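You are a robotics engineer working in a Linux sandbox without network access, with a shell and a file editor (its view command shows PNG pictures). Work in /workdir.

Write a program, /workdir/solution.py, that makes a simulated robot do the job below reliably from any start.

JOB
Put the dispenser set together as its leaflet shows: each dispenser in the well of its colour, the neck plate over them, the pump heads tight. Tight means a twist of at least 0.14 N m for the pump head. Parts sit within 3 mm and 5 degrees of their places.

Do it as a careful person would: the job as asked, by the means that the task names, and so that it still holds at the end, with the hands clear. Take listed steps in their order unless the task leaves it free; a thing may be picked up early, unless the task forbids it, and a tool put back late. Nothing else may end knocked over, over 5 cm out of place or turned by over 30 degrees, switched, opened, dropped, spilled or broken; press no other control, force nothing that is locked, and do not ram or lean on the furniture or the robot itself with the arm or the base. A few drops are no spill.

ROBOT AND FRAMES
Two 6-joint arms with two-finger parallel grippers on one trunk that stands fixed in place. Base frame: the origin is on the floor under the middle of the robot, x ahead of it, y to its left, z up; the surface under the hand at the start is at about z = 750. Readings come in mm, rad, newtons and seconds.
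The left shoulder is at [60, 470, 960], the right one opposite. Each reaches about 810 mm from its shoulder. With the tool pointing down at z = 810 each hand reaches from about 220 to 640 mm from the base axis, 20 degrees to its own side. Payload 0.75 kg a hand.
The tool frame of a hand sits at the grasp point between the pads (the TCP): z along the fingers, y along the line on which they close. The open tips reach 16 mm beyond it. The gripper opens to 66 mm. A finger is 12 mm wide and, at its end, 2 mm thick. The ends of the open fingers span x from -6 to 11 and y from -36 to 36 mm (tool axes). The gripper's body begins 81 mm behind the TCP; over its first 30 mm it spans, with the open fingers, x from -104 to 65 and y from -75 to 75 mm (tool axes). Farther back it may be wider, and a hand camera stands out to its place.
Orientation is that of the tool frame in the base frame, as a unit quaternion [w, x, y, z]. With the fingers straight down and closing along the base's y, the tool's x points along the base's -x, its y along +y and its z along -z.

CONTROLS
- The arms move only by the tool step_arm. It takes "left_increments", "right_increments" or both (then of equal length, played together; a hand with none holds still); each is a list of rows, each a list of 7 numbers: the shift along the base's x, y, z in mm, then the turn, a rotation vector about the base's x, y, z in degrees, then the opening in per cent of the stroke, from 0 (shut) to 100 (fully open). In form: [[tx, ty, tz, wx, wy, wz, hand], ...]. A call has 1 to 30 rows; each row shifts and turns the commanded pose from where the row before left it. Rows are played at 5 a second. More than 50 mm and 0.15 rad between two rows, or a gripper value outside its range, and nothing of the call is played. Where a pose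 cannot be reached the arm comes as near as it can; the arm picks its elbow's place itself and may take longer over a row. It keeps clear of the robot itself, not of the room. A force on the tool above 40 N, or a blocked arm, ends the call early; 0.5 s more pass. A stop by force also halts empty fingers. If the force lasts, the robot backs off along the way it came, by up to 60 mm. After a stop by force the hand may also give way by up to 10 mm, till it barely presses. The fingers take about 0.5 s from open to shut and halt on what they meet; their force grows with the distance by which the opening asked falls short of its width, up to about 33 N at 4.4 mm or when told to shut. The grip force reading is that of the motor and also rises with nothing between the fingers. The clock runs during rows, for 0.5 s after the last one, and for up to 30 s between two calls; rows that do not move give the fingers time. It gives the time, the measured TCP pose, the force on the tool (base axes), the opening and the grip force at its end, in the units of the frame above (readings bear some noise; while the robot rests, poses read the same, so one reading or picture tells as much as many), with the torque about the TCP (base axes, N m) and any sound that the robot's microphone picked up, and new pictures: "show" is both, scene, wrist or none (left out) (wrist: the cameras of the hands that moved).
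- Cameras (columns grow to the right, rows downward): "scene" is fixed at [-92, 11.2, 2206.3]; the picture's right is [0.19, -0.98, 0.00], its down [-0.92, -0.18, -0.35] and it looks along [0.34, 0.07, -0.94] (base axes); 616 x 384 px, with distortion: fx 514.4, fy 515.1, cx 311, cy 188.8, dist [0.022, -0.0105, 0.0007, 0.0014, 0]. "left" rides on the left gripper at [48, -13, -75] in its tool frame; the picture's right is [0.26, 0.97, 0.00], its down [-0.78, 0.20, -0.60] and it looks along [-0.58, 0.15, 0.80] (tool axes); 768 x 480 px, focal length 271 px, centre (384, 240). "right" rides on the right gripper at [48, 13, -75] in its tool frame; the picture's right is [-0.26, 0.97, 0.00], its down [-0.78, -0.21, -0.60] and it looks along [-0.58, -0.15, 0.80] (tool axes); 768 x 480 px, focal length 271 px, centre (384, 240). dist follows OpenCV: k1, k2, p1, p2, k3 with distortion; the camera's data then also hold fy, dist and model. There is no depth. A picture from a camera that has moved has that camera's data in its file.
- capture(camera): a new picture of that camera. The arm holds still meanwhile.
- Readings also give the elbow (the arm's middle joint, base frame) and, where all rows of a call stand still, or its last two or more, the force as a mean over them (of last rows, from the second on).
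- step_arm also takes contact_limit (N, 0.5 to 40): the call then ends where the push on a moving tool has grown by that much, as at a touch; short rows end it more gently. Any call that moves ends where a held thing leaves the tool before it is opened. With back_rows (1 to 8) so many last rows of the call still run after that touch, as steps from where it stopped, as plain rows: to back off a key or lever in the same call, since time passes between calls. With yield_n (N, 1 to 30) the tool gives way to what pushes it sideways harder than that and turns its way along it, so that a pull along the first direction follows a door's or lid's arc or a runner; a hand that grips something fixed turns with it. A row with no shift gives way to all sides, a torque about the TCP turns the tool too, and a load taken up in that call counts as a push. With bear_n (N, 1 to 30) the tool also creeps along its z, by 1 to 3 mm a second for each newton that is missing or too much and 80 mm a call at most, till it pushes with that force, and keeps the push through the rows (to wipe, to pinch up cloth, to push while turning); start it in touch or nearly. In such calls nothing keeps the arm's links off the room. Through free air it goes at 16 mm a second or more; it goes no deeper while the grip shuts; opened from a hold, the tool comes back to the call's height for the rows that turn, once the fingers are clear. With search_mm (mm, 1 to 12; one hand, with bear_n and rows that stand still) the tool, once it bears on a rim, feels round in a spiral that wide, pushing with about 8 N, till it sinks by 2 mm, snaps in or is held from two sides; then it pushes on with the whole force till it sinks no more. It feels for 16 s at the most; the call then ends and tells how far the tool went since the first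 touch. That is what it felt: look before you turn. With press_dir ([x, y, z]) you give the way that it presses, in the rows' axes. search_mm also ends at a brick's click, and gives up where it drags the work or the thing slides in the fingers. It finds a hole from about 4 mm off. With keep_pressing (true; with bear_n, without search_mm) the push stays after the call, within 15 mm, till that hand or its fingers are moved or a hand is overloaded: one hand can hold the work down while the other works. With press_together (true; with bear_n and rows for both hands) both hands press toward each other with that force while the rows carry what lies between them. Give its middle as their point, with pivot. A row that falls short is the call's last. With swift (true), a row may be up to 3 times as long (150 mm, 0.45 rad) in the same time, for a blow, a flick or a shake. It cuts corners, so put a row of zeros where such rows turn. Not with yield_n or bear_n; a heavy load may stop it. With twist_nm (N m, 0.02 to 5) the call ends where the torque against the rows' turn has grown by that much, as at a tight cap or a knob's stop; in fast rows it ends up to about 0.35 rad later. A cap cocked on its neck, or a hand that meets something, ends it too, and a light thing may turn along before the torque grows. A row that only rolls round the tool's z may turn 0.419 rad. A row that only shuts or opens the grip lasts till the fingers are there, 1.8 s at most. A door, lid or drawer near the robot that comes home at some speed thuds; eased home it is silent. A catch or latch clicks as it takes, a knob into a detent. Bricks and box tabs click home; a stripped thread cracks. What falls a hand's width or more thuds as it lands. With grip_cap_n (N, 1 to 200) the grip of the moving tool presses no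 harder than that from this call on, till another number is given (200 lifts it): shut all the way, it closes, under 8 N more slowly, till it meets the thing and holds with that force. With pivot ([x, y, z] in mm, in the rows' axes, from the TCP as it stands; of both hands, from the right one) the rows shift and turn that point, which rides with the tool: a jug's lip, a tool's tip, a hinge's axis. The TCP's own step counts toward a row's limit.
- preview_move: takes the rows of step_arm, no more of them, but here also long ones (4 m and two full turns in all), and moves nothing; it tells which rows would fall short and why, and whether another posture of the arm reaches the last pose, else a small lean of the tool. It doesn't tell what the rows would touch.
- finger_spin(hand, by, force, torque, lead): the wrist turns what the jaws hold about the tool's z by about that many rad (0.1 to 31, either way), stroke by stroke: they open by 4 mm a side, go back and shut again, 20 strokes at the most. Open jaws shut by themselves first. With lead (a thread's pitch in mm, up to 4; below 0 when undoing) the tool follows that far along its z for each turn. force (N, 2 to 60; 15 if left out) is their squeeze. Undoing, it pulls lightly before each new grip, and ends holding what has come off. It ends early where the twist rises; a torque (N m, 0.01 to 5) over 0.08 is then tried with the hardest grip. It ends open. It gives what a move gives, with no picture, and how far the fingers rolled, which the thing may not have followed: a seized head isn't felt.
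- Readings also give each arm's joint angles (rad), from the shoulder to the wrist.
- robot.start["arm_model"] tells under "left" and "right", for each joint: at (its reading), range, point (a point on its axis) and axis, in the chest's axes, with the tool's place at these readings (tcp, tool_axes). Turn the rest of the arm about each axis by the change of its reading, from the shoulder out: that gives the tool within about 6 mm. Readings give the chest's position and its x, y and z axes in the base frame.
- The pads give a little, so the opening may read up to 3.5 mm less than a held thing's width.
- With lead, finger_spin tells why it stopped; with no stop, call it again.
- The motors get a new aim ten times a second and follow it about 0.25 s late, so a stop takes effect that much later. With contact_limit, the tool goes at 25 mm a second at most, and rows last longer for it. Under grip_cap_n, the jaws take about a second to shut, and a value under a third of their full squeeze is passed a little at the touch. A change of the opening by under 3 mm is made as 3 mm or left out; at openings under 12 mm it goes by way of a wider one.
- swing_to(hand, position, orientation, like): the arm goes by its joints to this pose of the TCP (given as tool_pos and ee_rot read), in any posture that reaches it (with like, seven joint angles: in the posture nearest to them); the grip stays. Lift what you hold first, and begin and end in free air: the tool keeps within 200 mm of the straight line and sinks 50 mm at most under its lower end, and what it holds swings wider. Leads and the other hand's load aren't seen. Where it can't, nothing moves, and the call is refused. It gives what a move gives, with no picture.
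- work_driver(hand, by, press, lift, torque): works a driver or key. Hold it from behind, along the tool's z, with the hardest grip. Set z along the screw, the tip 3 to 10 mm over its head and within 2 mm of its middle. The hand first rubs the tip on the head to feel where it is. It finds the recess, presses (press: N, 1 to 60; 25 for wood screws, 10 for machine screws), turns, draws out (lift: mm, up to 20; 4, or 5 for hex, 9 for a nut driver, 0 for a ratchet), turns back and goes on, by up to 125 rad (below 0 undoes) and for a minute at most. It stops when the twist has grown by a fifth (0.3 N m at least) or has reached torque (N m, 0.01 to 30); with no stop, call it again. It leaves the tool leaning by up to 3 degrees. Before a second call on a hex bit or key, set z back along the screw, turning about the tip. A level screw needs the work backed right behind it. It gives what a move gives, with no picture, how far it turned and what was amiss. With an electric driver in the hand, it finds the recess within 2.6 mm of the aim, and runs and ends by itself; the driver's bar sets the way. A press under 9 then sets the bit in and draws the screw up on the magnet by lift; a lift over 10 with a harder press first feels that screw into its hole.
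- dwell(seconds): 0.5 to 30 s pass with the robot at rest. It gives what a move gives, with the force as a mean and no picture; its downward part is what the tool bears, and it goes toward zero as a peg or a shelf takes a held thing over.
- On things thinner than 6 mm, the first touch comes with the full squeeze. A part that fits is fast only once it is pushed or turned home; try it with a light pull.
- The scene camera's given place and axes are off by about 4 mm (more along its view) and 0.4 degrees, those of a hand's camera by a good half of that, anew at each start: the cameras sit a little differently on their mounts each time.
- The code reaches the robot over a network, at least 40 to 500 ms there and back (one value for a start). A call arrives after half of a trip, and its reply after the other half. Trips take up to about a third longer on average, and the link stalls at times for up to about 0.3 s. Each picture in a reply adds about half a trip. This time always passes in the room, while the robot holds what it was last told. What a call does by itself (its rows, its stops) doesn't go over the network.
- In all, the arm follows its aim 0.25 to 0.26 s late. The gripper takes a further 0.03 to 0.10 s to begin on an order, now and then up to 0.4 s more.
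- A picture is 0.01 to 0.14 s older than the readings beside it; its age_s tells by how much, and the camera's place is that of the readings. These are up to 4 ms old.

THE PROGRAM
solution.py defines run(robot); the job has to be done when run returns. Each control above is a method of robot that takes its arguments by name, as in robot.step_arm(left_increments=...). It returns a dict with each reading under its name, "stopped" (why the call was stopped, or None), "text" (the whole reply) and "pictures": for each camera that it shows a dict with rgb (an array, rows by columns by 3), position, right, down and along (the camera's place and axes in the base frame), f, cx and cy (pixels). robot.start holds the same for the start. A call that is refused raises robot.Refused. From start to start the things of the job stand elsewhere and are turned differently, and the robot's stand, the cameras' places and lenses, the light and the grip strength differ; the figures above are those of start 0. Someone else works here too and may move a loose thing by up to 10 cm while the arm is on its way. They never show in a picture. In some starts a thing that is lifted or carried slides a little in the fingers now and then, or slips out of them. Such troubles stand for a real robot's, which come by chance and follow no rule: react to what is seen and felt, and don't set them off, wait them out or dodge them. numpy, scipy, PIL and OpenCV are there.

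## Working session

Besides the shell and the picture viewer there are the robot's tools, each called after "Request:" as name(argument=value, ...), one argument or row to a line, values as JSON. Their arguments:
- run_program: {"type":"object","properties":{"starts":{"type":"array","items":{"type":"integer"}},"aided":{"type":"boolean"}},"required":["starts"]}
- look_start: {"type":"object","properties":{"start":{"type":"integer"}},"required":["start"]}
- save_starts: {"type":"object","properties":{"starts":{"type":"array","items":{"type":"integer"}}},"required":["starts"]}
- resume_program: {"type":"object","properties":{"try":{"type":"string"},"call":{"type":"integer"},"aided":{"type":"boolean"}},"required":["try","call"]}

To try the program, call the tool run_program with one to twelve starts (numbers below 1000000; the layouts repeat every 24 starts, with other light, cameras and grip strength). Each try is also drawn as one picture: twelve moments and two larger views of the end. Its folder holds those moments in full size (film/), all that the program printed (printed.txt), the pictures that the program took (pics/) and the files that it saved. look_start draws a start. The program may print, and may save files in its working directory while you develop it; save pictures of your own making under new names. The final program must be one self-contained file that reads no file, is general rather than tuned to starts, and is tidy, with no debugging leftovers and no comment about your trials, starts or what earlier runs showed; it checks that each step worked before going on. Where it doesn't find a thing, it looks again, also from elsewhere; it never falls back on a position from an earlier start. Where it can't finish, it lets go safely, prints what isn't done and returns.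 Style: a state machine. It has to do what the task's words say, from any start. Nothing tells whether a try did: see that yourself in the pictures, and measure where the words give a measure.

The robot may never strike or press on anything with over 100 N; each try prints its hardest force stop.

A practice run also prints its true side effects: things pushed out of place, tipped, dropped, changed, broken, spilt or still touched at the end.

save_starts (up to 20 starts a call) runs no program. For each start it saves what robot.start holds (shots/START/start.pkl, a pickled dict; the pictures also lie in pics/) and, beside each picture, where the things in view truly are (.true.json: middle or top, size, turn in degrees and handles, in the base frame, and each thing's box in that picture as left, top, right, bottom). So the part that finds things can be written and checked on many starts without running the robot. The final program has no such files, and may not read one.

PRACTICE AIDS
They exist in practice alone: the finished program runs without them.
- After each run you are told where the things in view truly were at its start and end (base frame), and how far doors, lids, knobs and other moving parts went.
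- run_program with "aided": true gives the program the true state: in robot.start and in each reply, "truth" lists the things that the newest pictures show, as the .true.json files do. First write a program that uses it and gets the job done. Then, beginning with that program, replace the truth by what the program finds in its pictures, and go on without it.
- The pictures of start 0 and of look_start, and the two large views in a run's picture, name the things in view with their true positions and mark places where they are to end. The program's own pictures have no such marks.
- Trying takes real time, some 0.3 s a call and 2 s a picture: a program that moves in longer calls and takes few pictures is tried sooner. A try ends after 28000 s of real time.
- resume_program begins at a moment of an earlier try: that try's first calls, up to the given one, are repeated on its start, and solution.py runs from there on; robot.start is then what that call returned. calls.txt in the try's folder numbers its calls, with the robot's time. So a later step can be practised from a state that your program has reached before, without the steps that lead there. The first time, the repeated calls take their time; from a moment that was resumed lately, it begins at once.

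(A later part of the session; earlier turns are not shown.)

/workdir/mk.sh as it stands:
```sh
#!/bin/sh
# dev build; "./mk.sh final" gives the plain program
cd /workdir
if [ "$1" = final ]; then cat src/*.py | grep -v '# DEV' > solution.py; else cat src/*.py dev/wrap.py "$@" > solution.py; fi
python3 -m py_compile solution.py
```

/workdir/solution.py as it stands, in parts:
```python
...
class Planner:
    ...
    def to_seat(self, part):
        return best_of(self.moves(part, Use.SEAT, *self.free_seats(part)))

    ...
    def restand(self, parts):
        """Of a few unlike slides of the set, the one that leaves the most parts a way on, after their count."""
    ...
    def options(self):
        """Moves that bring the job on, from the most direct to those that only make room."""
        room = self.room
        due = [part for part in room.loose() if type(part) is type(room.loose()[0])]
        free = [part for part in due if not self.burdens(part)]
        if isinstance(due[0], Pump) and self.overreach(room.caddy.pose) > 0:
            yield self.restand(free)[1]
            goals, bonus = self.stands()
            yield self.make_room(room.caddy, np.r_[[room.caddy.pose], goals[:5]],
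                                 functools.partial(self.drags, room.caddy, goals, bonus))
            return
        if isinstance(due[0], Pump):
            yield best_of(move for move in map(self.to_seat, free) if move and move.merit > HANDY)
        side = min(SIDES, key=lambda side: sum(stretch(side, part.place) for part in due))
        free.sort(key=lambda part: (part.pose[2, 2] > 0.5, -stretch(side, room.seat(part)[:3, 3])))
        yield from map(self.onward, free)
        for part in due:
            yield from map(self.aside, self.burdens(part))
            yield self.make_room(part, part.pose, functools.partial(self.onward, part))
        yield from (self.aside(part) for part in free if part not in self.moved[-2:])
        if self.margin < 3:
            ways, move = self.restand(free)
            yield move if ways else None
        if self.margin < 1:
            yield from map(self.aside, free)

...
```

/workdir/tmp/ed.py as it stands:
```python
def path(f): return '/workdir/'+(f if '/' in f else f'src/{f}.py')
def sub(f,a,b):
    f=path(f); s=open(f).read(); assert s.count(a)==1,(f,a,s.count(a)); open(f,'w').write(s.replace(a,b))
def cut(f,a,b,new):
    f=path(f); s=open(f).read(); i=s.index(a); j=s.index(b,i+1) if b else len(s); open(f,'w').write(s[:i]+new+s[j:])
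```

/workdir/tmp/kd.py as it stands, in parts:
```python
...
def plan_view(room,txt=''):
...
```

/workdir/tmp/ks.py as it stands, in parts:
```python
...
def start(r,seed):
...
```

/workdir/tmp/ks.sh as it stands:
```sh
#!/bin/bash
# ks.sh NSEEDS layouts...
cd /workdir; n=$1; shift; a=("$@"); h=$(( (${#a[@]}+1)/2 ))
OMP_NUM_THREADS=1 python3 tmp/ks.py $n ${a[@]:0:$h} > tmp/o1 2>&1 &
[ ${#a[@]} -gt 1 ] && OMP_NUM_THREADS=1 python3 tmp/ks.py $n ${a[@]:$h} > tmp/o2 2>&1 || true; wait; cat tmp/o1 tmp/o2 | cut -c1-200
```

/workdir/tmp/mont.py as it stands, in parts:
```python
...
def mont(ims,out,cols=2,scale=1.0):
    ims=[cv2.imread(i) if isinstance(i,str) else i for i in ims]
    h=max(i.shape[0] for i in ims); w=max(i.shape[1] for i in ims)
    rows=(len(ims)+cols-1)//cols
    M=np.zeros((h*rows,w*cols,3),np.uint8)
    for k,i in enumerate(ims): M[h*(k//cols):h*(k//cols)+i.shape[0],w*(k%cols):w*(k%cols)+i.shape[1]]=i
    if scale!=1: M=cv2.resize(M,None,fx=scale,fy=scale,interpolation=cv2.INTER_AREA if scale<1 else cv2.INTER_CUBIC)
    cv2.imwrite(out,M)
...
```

```bash
cd /workdir && cat tmp/kd.py
```

```text
exec(open('/workdir/tmp/lib2.py').read())
D.f=open('/dev/null','w')
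def upto(r,n,seed=0):
    job=restore(f'/workdir/tmp/jobs/{r}.pkl')[1]; room,P=job.room,job.planner; P.random=np.random.default_rng(seed)
    for k in range(n):
        m=P.next_move()
        room.shift(m.part,m.goal)
    P.margin=3.
    return job,room,P
def plan_view(room,txt=''):
    im=np.full((500,900,3),255,np.uint8); u=lambda p:np.c_[450-p[:,1],680-p[:,0]].astype(np.int32)
    g=np.indices((500,900))[:,::3,::3].reshape(2,-1).T; pts=np.c_[680-g[:,0],450-g[:,1]]
    for z,c in((775,215),(830,180),(890,140),(950,90)):
        for a,b in g[room.terrain.distance(np.c_[pts,np.full(len(pts),z)])<=0]: im[a:a+3,b:b+3]=c
    for p in room.known():
        col={'te':(160,160,0),'or':(0,130,255),'pu':(200,0,160),'ne':(0,160,0),'ca':(255,0,0),'wo':(60,100,150)}[p.name[:2]] if p.name!='pump head' else (0,0,0)
        for s in p.solids: cv2.polylines(im,[cv2.convexHull(u(apply(p.pose,skin(s,10)[:,:3])))],True,col,2)
    for s in SIDES: cv2.circle(im,tuple(u(SHOULDER[s][None])[0].tolist()),int(UPRIGHT_REACH),(0,0,255))
    cv2.putText(im,str(txt),(5,490),0,1.2,(0,0,255),2); return im
```

```bash
cd /workdir && cat src/c_shapes.py
```

```text
# ------------------------------------------------------------------ shapes
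# A solid is a row: centre, half sizes, and 1 if it is a rod along z, 0 if a box.
# An edge sample is a row: point and direction. A ball is a row: centre and radius.

TABLE_Z = 750.0


def box(x0, x1, y0, y1, z0, z1):
    return [(x0 + x1) / 2, (y0 + y1) / 2, (z0 + z1) / 2,
            abs(x1 - x0) / 2, abs(y1 - y0) / 2, abs(z1 - z0) / 2, 0]


def rod(radius, z0, z1):
    return [0, 0, (z0 + z1) / 2, radius, radius, (z1 - z0) / 2, 1]


def line(a, b, step=4.0):
    a, b = np.array(a, float), np.array(b, float)
    count = max(int(norm(b - a) / step), 1)
    return np.c_[a + np.outer((np.arange(count) + 0.5) / count, b - a), [unit(b - a)] * count]


def loop(corners, step=4.0):
    return np.vstack([line(a, b, step) for a, b in zip(corners, [*corners[1:], corners[0]])])


def ring(radius, z, x=0.0, y=0.0, count=16):
    turn = spin(2, np.linspace(0, 2 * np.pi, count, endpoint=False))
    return np.c_[radius * turn[:, :, 0] + [x, y, z], turn[:, :, 1]]


def level_frame(x0, x1, y0, y1, z, step=4.0):
    return loop([(x0, y0, z), (x1, y0, z), (x1, y1, z), (x0, y1, z)], step)


def box_edges(x0, x1, y0, y1, z0, z1, step=4.0):
    return np.vstack([level_frame(x0, x1, y0, y1, z, step) for z in (z0, z1)]
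                     + [line((x, y, z0), (x, y, z1), step) for x in (x0, x1) for y in (y0, y1)])


def skin(solid, step, radius=0.0):
    """Balls spread over a solid's surface."""
    centre, half = np.array(solid[:3]), np.array(solid[3:6])
    ticks = [np.linspace(-1, 1, int(np.ceil(2 * h / step)) + 1) for h in half]
    grid = np.array(list(itertools.product(*ticks)))
    grid = grid[abs(grid).max(1) == 1]
    if solid[6]:
        grid[:, :2] = unit(grid[:, :2]) * abs(grid[:, :2]).max(1, keepdims=True)
    return np.c_[centre + grid * half, np.full(len(grid), radius)]


def carried(t, balls):
    return np.c_[apply(t, balls[:, :3]), balls[:, 3]]


class Body:
    """Solids at a pose, which block both motion and sight."""

    def __init__(self, solids, at):
        self.solids, self.pose = np.array(solids, float), at
        self.extent = (abs(self.solids[:, :3]) + self.solids[:, 3:6]).max(0)

    @property
    def place(self):
        return self.pose[:3, 3]

    def at(self, where):
        twin = copy.copy(self)
        twin.pose = where
        return twin

    def distance(self, points, far=100.0):
        """Signed distances of points from the body, up to far."""
        local = np.float32(self.pose[:3, :3].T @ (points.reshape(-1, 3) - self.place).T)
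        result = np.full(local.shape[1], far)
        near = np.flatnonzero((abs(local) < self.extent[:, None] + far).all(0))
        local = local.take(near, 1)
        for solid in np.float32(self.solids):
            out = abs(local - solid[:3, None]) - solid[3:6, None]
            if solid[6]:
                out = np.array([norm(local[:2], axis=0) - solid[3], out[2]])
            result[near] = np.minimum(result[near], norm(np.maximum(out, 0), axis=0) + np.minimum(out.max(0), 0))
        return result.reshape(points.shape[:-1])

    def hides(self, points, eye, grow=0.0):
        """Which points the body hides from the eye."""
        back = inv(self.pose)
        start = apply(back, points)
        way = apply(back, eye) - start + 1e-7
        hidden = np.zeros(way.shape[:-1], bool)
        for solid in self.solids:
            p, half = start - solid[:3], solid[3:6] + grow
            a, b = (-half - p) / way, (half - p) / way
            enter, leave = np.minimum(a, b).max(-1), np.maximum(a, b).min(-1)
            if solid[6]:
                speed = np.sum(way[..., :2] ** 2, -1)
                middle = -np.sum(p[..., :2] * way[..., :2], -1) / speed
                chord = middle ** 2 - (np.sum(p[..., :2] ** 2, -1) - half[0] ** 2) / speed
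                chord = np.sqrt(np.maximum(chord, 0))
                enter, leave = np.maximum(enter, middle - chord), np.minimum(leave, middle + chord)
            hidden |= np.maximum(enter, 0) < np.minimum(leave, 1)
        return hidden


# Slices through a finger, in tool axes: z, least x, greatest x, thickness.
FINGER = np.array([(-75, -33, 30, 28), (-42, -26, 25, 26), (-30, -21, 21, 23),
                   (-22, -17, 18, 18), (0, -7, 12, 10), (16, -1, 9, 2)], float)
PALM = [box(-35, 25, -75, 75, -100, -76), box(-104, -35, -28, 30, -135, -90),
        box(25, 66, -26, 26, -105, -70)]
WRIST = rod(45, -HAND - 30, -100)
PALM_BALLS = np.vstack([skin(solid, 16, 3) for solid in PALM]
                       + [[(0, 0, z, 50) for z in (-130, -165, -200)]])
PLATFORM = Body([box(-400, 180, -800, 800, 780, 835), box(-70, 165, 360, 580, 835, 1010),
                 box(-70, 165, -580, -360, 835, 1010)], pose())


def finger_slice(z):
    return [np.interp(z, FINGER[:, 0], column) for column in FINGER.T[1:]]


def finger_points(sign, opening, levels, shares=(0, 1)):
    points = []
    for z in levels:
        x0, x1, thickness = finger_slice(z)
        points += [(x0 + share * (x1 - x0), sign * (opening / 2 + y), z)
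                   for share in shares for y in (0, thickness)]
    return np.array(points)


def hand_balls(opening):
    levels = [16, 12, 8, 4, 0, -5, -10, -16, -22, -30, -38, -48, -60]
    fingers = np.vstack([finger_points(s, opening, levels, (0, 0.33, 0.67, 1)) for s in (1, -1)])
    return np.vstack([np.c_[fingers, np.zeros(len(fingers))], PALM_BALLS])


def arm_bodies(side, tool, opening):
    """The hand, forearm and upper arm as bodies."""
    solids = PALM + [WRIST]
    for sign, (z0, z1) in itertools.product((1, -1), itertools.pairwise([-76, -35, -18, -6, 6, 16])):
        x0, x1, thickness = finger_slice(z0)
        solids.append(box(x0, x1, sign * opening / 2, sign * (opening / 2 + thickness), z0, z1))
    joints = chain(side, inverse(side, tool))[1][1:4]
    return [Body(solids, tool)] + [Body([rod(45, -40, norm(b - a) + 40)], pose(a, frame(b - a, Z + 0.01)))
                                   for a, b in itertools.pairwise(joints)]


# ------------------------------------------------------------------- parts

WELLS = (-58.0, 0.0, 58.0)
COLOURS = ("teal", "orange", "purple")
Use = enum.Enum("Use", "SEAT CARRY DRAG")  # what a grip has to be good for


def lattice(xs, ys, zs):
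    return np.array(list(itertools.product(xs, ys, zs)), float)


def spread(draws, *ranges):
    """Rows of numbers from 0 to 1, each spread over its range."""
    return [low + draw * (high - low) for draw, (low, high) in zip(draws, ranges)]


def holds(spots, turns, pitches, depths):
    """Poses of a part in the tool frame that have its spots between the pads."""
    pads = np.array([3.5, 0, 0]) + np.multiply.outer(depths, Z)
    return pose(pads) @ inv(pose(spots, spin(2, turns * DEG) @ spin(1, pitches * DEG) @ DOWN))


class Part(Body):
    """A thing of known shape; its pose is None while it has not been found.

    Its marks tell which tint to expect where: tint, weight, points. A weight
    below zero is for points that should not show the tint. ALIKE lists the
    moves that the marks can hardly tell apart. STOPS are the heights over its
    seat at which it is lined up, below CAUGHT the seat guides it, TIP is the z
    at which it enters, and RIM marks the seat's mouth round the seated part.
    Its grips turn random draws into holds, widths and costs.
    """

    SOLIDS = EDGES = marks = None
    ALIKE, STOPS, TIP = [pose()], (15.0,), 0.0
    name, well = "", 0.0

    def __init__(self):
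        super().__init__(self.SOLIDS, None)
        self.balls = np.vstack([skin(solid, max(self.extent) / 5) for solid in self.SOLIDS])
        self.corners = np.vstack([skin(solid, max(solid[3:6]) * (2 - 1.5 * solid[6]))[:, :3] for solid in self.SOLIDS])

    def outline(self, eye):
        """Edge samples in the room, with the rods' flanks as seen from the eye."""
        edges, local = [self.EDGES], apply(inv(self.pose), eye)
        for _, _, z, radius, _, half, _ in self.solids[self.solids[:, 6] == 1]:
            spread = np.arccos(min(radius / max(norm(local[:2]), 1e-6), 1))
            for sign in (1, -1):
                flank = radius * spin(2, heading(local) + sign * spread)[:, 0]
                edges.append(line(flank + (z - half) * Z, flank + (z + half) * Z, 3.0))
        edges = np.vstack(edges)
        return apply(self.pose, edges[:, :3]), edges[:, 3:] @ self.pose[:3, :3].T


class Board(Part):
    """The work board with its block; the origin lies on its top."""

    name = "work board"
    HOLES = (-60, 0, 60)
    SOLIDS = [box(-250, 250, -120, 120, -8, 0), box(185, 225, -90, 90, 0, 62)]
    EDGES = np.vstack([box_edges(-250, 250, -120, 120, -8, 0, 12), box_edges(185, 225, -90, 90, 0, 62, 8),
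                       *[ring(4, 62, 205, y, 8) for y in HOLES]])
    ALIKE = [pose(), pose(axes=spin(2, np.pi))]
    marks = [("brown", 1, level_frame(-240, 240, -110, 110, 0, 50)),
             ("brown", 0.5, lattice((-150, 0, 150), (-60, 60), [0])),
             ("brown", -1, level_frame(-260, 260, -130, 130, 0, 50))]

    @property
    def block(self):
        return Body(self.solids[1:], self.pose)


class Caddy(Part):
    """Its wells lie along x, and their coloured labels face -y."""

    name = "caddy"
    SOLIDS = [box(-87, 87, -29, 29, -21, 18.6), box(-87, 87, -29, -25, 18, 21), box(-87, 87, 25, 29, 18, 21)]
    EDGES = np.vstack([box_edges(-87, 87, -29, 29, -21, 21, 6),
                       *[level_frame(x - 22.5, x + 22.5, -22.5, 22.5, 18.6, 6) for x in WELLS]])
    ALIKE = [pose(x * X) for x in sorted(WELLS, key=abs)]
    marks = [("grey", 1, level_frame(-84, 84, -26, 26, 20, 20)),
             ("grey", -0.6, level_frame(-94, 94, -36, 36, 20, 24))]

    def grips(self, draws, use):
        """By one end, which can then be raised a little."""
        x, z, turn, pitch = spread(draws, (-25, 25), (0, 12), (0, 360), (-65, 65))
        return (holds(np.c_[x + np.copysign(55, x), 0 * x, z], turn // 180 * 180, pitch, 9), 58 + 0 * x,
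                0.2 * z + 0.03 * abs(pitch) - 0.1 * abs(x))


class Bottle(Part):
    SOLIDS = [box(-21.4, 21.4, -21.4, 21.4, -55.5, 30.7), rod(10.5, 31, 56)]
    STOPS, CAUGHT, TIP, RIM = (38.0,), 35.0, -55.5, level_frame(-24, 24, -24, 24, -20, 16)[:, :3]
    LABEL = np.array([(22, -17.4, -14), (22, 17.4, -14), (22, 17.4, 23), (22, -17.4, 23)])
    EDGES = np.vstack([box_edges(-21.4, 21.4, -21.4, 21.4, -55.5, 30.7, 5), ring(10.5, 56), ring(7.8, 56),
                       *map(loop, LABEL @ spin(2, np.arange(4) * np.pi / 2))])
    ALIKE = [pose(axes=spin(2, a * DEG)) for a in (0, 30, 60)] + [pose(-z * Z, spin(0, np.pi)) for z in (10, 25)]

    def __init__(self, colour):
        super().__init__()
        self.name = colour + " dispenser"
        self.marks = [(colour, 0.8, lattice((-18, 18), (-18, 18), (-50, -25, 0, 27))),
                      (colour, 0.2, lattice([0], [0], (42, 52))),
                      (colour, -0.3, np.vstack([ring(29, z, count=4) for z in (-40, 20)])),
                      (colour, -0.3, lattice((-17, 17), (-17, 17), (-65, 44)))]

    def grips(self, draws, use):
        """By the upper half to seat it, anywhere on the body to carry it, and by the neck to drag it."""
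        heights, pitches = {Use.SEAT: [(-4, 20), (0, 80)], Use.CARRY: [(-48, 20), (0, 165)],
                            Use.DRAG: [(44, 52), (45, 125)]}[use]
        z, turn, pitch, way = spread(draws, heights, (0, 360), pitches, (-1, 1))
        pitch = np.copysign(pitch, way)
        if use is Use.DRAG:
            return holds(np.outer(z, Z), turn, pitch, 8), 21 + 0 * z, 0.5 * (z - 44)
        turn, shallow = turn // 90 * 90, (30 * draws[4] - 15).clip(0) * (use is Use.CARRY)
        spots = np.outer(z, Z) + np.copysign(shallow, way)[:, None] * spin(2, turn * DEG)[..., 0]
        return (holds(spots, turn, pitch, 3 + 0.45 * shallow), 44 + 0 * z,
                0.25 * abs(z + 6 - 14 * self.pose[2, 2]) + 0.05 * abs(pitch) * (use is Use.SEAT) + shallow)


class Neck(Part):
    """The top of a bottle, in the bottle's frame."""

    name = "neck"
    SOLIDS, TIP = [rod(10.5, 41, 56)], 56.0
    EDGES = np.vstack([ring(10.5, 56, count=24), ring(7.8, 56)])


class Plate(Part):
    name = "neck plate"
    SOLIDS = [box(-87, 87, -21, 21, -4, 4)]
    EDGES = np.vstack([box_edges(-87, 87, -21, 21, -4, 4, 5), *[ring(12.5, 4, x) for x in WELLS]])
    marks = [("grey", 1, lattice((-82, -38, -20, 20, 38, 82), (-16, 16), [3])),
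             ("grey", -0.4, level_frame(-94, 94, -28, 28, 3, 28)),
             ("grey", -0.2, lattice(WELLS, [0], [3]))]
    ALIKE, STOPS, CAUGHT, RIM = Caddy.ALIKE, (30.0,), 16.0, lattice(WELLS, (-9, 0, 9), [22])

    def grips(self, draws, use):
        x, turn, pitch = spread(draws, (-78, 78), (0, 360), (-50, 50))
        z = 5 * abs(np.sin(pitch * DEG)) - 2.6
        return holds(np.c_[x, 0 * x, z], turn // 180 * 180, pitch, 16), 42 + 0 * x, 0.1 * abs(x) + 0.06 * abs(pitch)


class Pump(Part):
    """Along its z: tube, collar, stem and head; the nozzle points along x."""

    name = "pump head"
    SOLIDS = [rod(2.6, -46, 5.5), rod(14.4, 5.5, 25.2), rod(3.3, 25.2, 36.2), rod(8.8, 36.2, 46),
              box(0, 24, -2.4, 2.4, 40.4, 45.4)]
    EDGES = np.vstack([ring(14.4, 5.5), ring(14.4, 25.2), ring(8.8, 36.2, count=10), ring(8.8, 46, count=10),
                       ring(1.3, -46, count=6)])
    marks = [("black", 0.3, lattice((-7, 7), (-7, 7), (8, 22))),
             ("black", 0.15, lattice((0, 12, 20), [0], [42])),
             ("white", 0.35, lattice([0], [0], np.arange(-42, 0, 7))),
             ("grey", 0.2, lattice([0], [0], np.arange(-40, 45, 12))),
             ("black", -0.3, np.vstack([ring(23, 15, count=6), ring(12, -8, count=4)])),
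             ("white", -0.3, np.vstack([ring(11, z, count=4) for z in (-36, -16)] + [ring(2, -56, count=2)]))]
    STOPS, CAUGHT, TIP, RIM = (67.0, 14.0), 22.0, 5.5, ring(13, 15)[:, :3]
    COLLAR, HEAD = 28.8, 17.6

    def grips(self, draws, use):
        """By the collar; by the tube too if it need not be held exactly."""
        z, turn, pitch, depth = spread(draws, (-34, -5), (0, 360), (-80, 80), (2, 11))
        tube = (draws[4] < 0.5) & (use is not Use.SEAT)
        pitch, depth = np.where(tube, [np.sign(pitch) * 55 + pitch * 0.9, 9 + depth * 0.4], [pitch, depth])
        return (holds(np.outer(np.where(tube, z, 15.5), Z), turn, pitch, depth), np.where(tube, 5.2, self.COLLAR),
                np.where(tube, 6 - 0.1 * z, 0.3 * depth + 0.04 * abs(pitch)))


class Group(Part):
    """Parts taken together as one rigid thing."""

    def __init__(self, parts, origin, name="room"):
        self.name, self.pose, self.parts = name, origin, parts
        self.members = [part.at(inv(origin) @ part.pose) for part in parts]
        self.balls = np.vstack([carried(part.pose, part.balls) for part in self.members])
        self.corners = np.vstack([apply(part.pose, part.corners) for part in self.members])
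        self.extent = abs(self.corners).max(0)
        self.marks = [(tint, weight, apply(part.pose, points[:, :3]))
                      for part in self.members for tint, weight, points in part.marks]

    def placed(self):
        return [part.at(self.pose @ part.pose) for part in self.members]

    def outline(self, eye):
        return map(np.vstack, zip(*[part.outline(eye) for part in self.placed()]))

    def hides(self, points, eye, grow=0.0):
        return np.any([part.hides(points, eye, grow) for part in self.placed()], 0)
```

```bash
cd /workdir && cp -r src bak/src13 && cat > tmp/vs.py <<'E'
import sys
sys.argv=sys.argv[:1]
src=open('/workdir/tmp/ks.py').read().split("if __name__")[0]; exec(src)
ims=[]
for r in (4,6,7,20):
    job,room,P,R=start(r,101); ims.append(plan_view(room,r))
mont(ims,'/workdir/tmp/m.jpg',2,.8)
E
python3 tmp/vs.py
```

```text
(no output)
```

View /workdir/tmp/m.jpg

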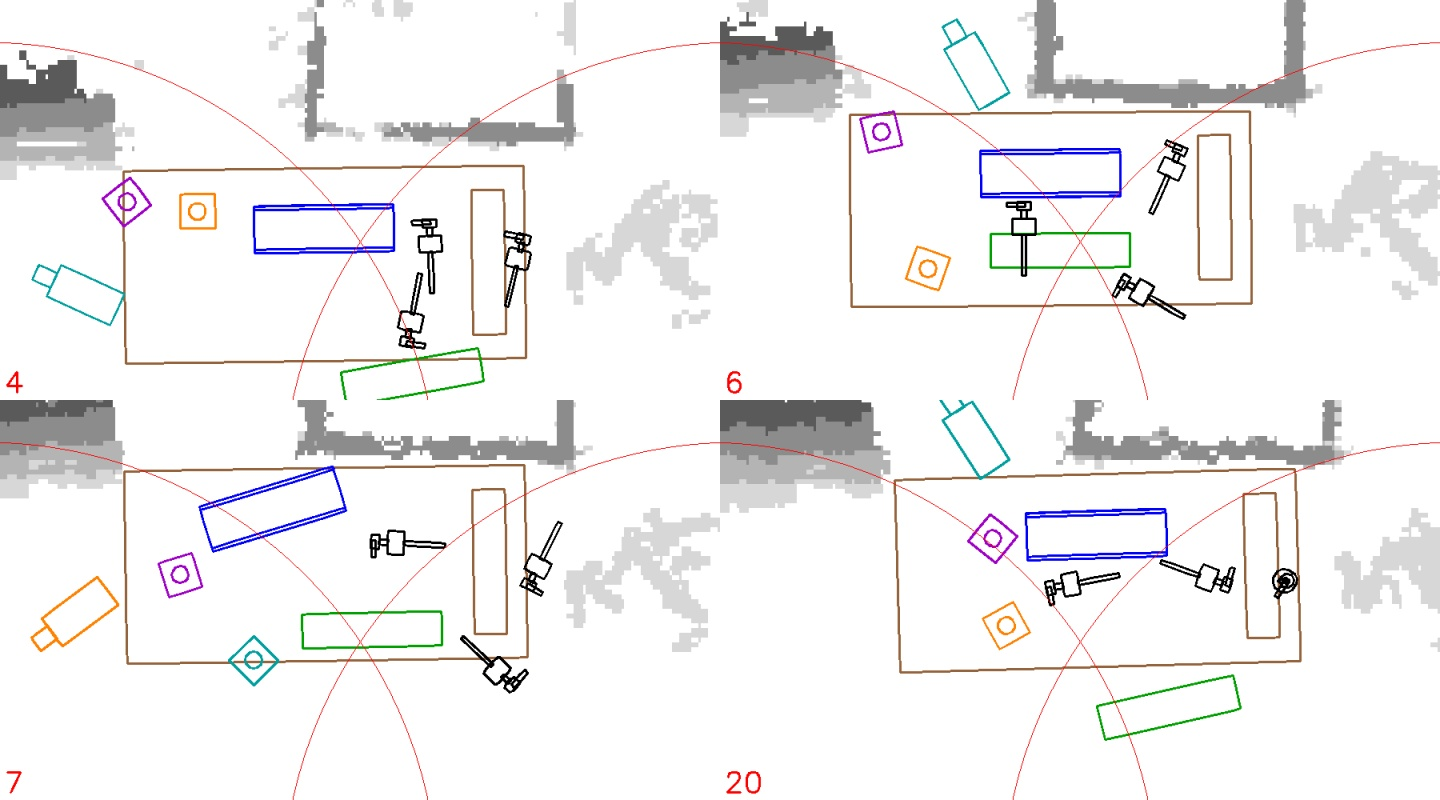

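```bash
cd /workdir && time bash tmp/ks.sh 2,3,4,5 6 10 20 8; ls tmp/jobs | tr '\n' ' '
```

```text
6/2 38s lp lo lt~ lt~ lt_ lt lP_ rN lC~67/2 lP lP rP_ rP
6/3 28s lp lt~ lt_ lt lo lP_ rN lC~71/4 lP lP lP_ lP
6/4 34s lp lo lt~ lt_ lt lP_ rN lC~74/1 lP lP rP_ rP
6/5 34s lp lo lt~! lt lP_ lN lC~73/3 lP lP rP_ lP
10/2 22s lt~ lt_ lt lp lo lP_ lN lP lP_ lP rP_ lP
10/3 19s lp lt_ lt lo lP_ lN lP rP_ rP rP_ lP
10/4 21s lt~ lt_ rt lp lo lP_ lN lP rP_ lP rP_ lP
10/5 21s lt~ lt_ rt lp lo lP_ rN lP rP_ lP rP_ lP
20/2 36s lp lo lt_! lt rN lP_ lC~100/1 lP rP rP_ rP
20/3 30s lp lo lt_ lt rN lP_ lC~98/1 rP rP_ rP lP
20/4 32s lp lo lt_! lt rN rP_ lP_ lC~124/1 lP rP rP
20/5 28s lp lo lt_ lt rN lP_ lC~96/0 lP rP rP
8/2 27s rp lt lo_ lo rN rP_ lC~45/7 rP rP rP_ lP
8/3 25s rp lt lo_ lo rN lP_ lC~53/4 lP rP rP_ lP
8/4 39s rp lo_ ro lt rN lP_ lC~94/11 lP rP rP_ lP
8/5 29s rp lt lo_ lo rN rP_ rP_ lC~38/3 rP rP rP_ lP
0.pkl 1.pkl 10.pkl 11.pkl 12.pkl 13.pkl 14.pkl 15.pkl 16.pkl 18.pkl 19.pkl 2.pkl 20.pkl 21.pkl 22.pkl 3.pkl 4.pkl 5.pkl 6.pkl 7.pkl 8.pkl 9.pkl s1.pkl s11.pkl s20_0.pkl s20_101.pkl s3.pkl s4.pkl s4_101.pkl s5.pkl s6.pkl s6_101.pkl s9.pkl 
real	4m9.387s
user	7m40.370s
sys	0m2.581s
```

```bash
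cd /workdir && python3 - <<'E'
exec(open('tmp/ed.py').read())
sub('k_plan','''            return
        if isinstance(due[0], Pump):
''','''            return
        if any(self.moved[-5:] == [part] * 5 and not self.to_seat(part) for part in free):
            yield self.restand(free)[1]
        if isinstance(due[0], Pump):
''')
E
bash tmp/ks.sh 101 7 7 | head -1; ./mk.sh final && rm -rf bak/src13 && cp -r src bak/src13 && cp solution.py bak/final13.py && grep -c DEV solution.py; python3 -m pyflakes solution.py 2>/dev/null; awk 'length>120' solution.py | wc -l; df -h /workdir | tail -1; free -m
```

```text
7/101 26s lo lp> lp> lp> lp> lp> lC~73/40 lp lt lN rP rP_ lP rP_ lP
0
0
/dev/vda        252G   15G   67G  19% /
               total        used        free      shared  buff/cache   available
Mem:            3984         396        3411          13         426        3588
Swap:              0           0           0
```

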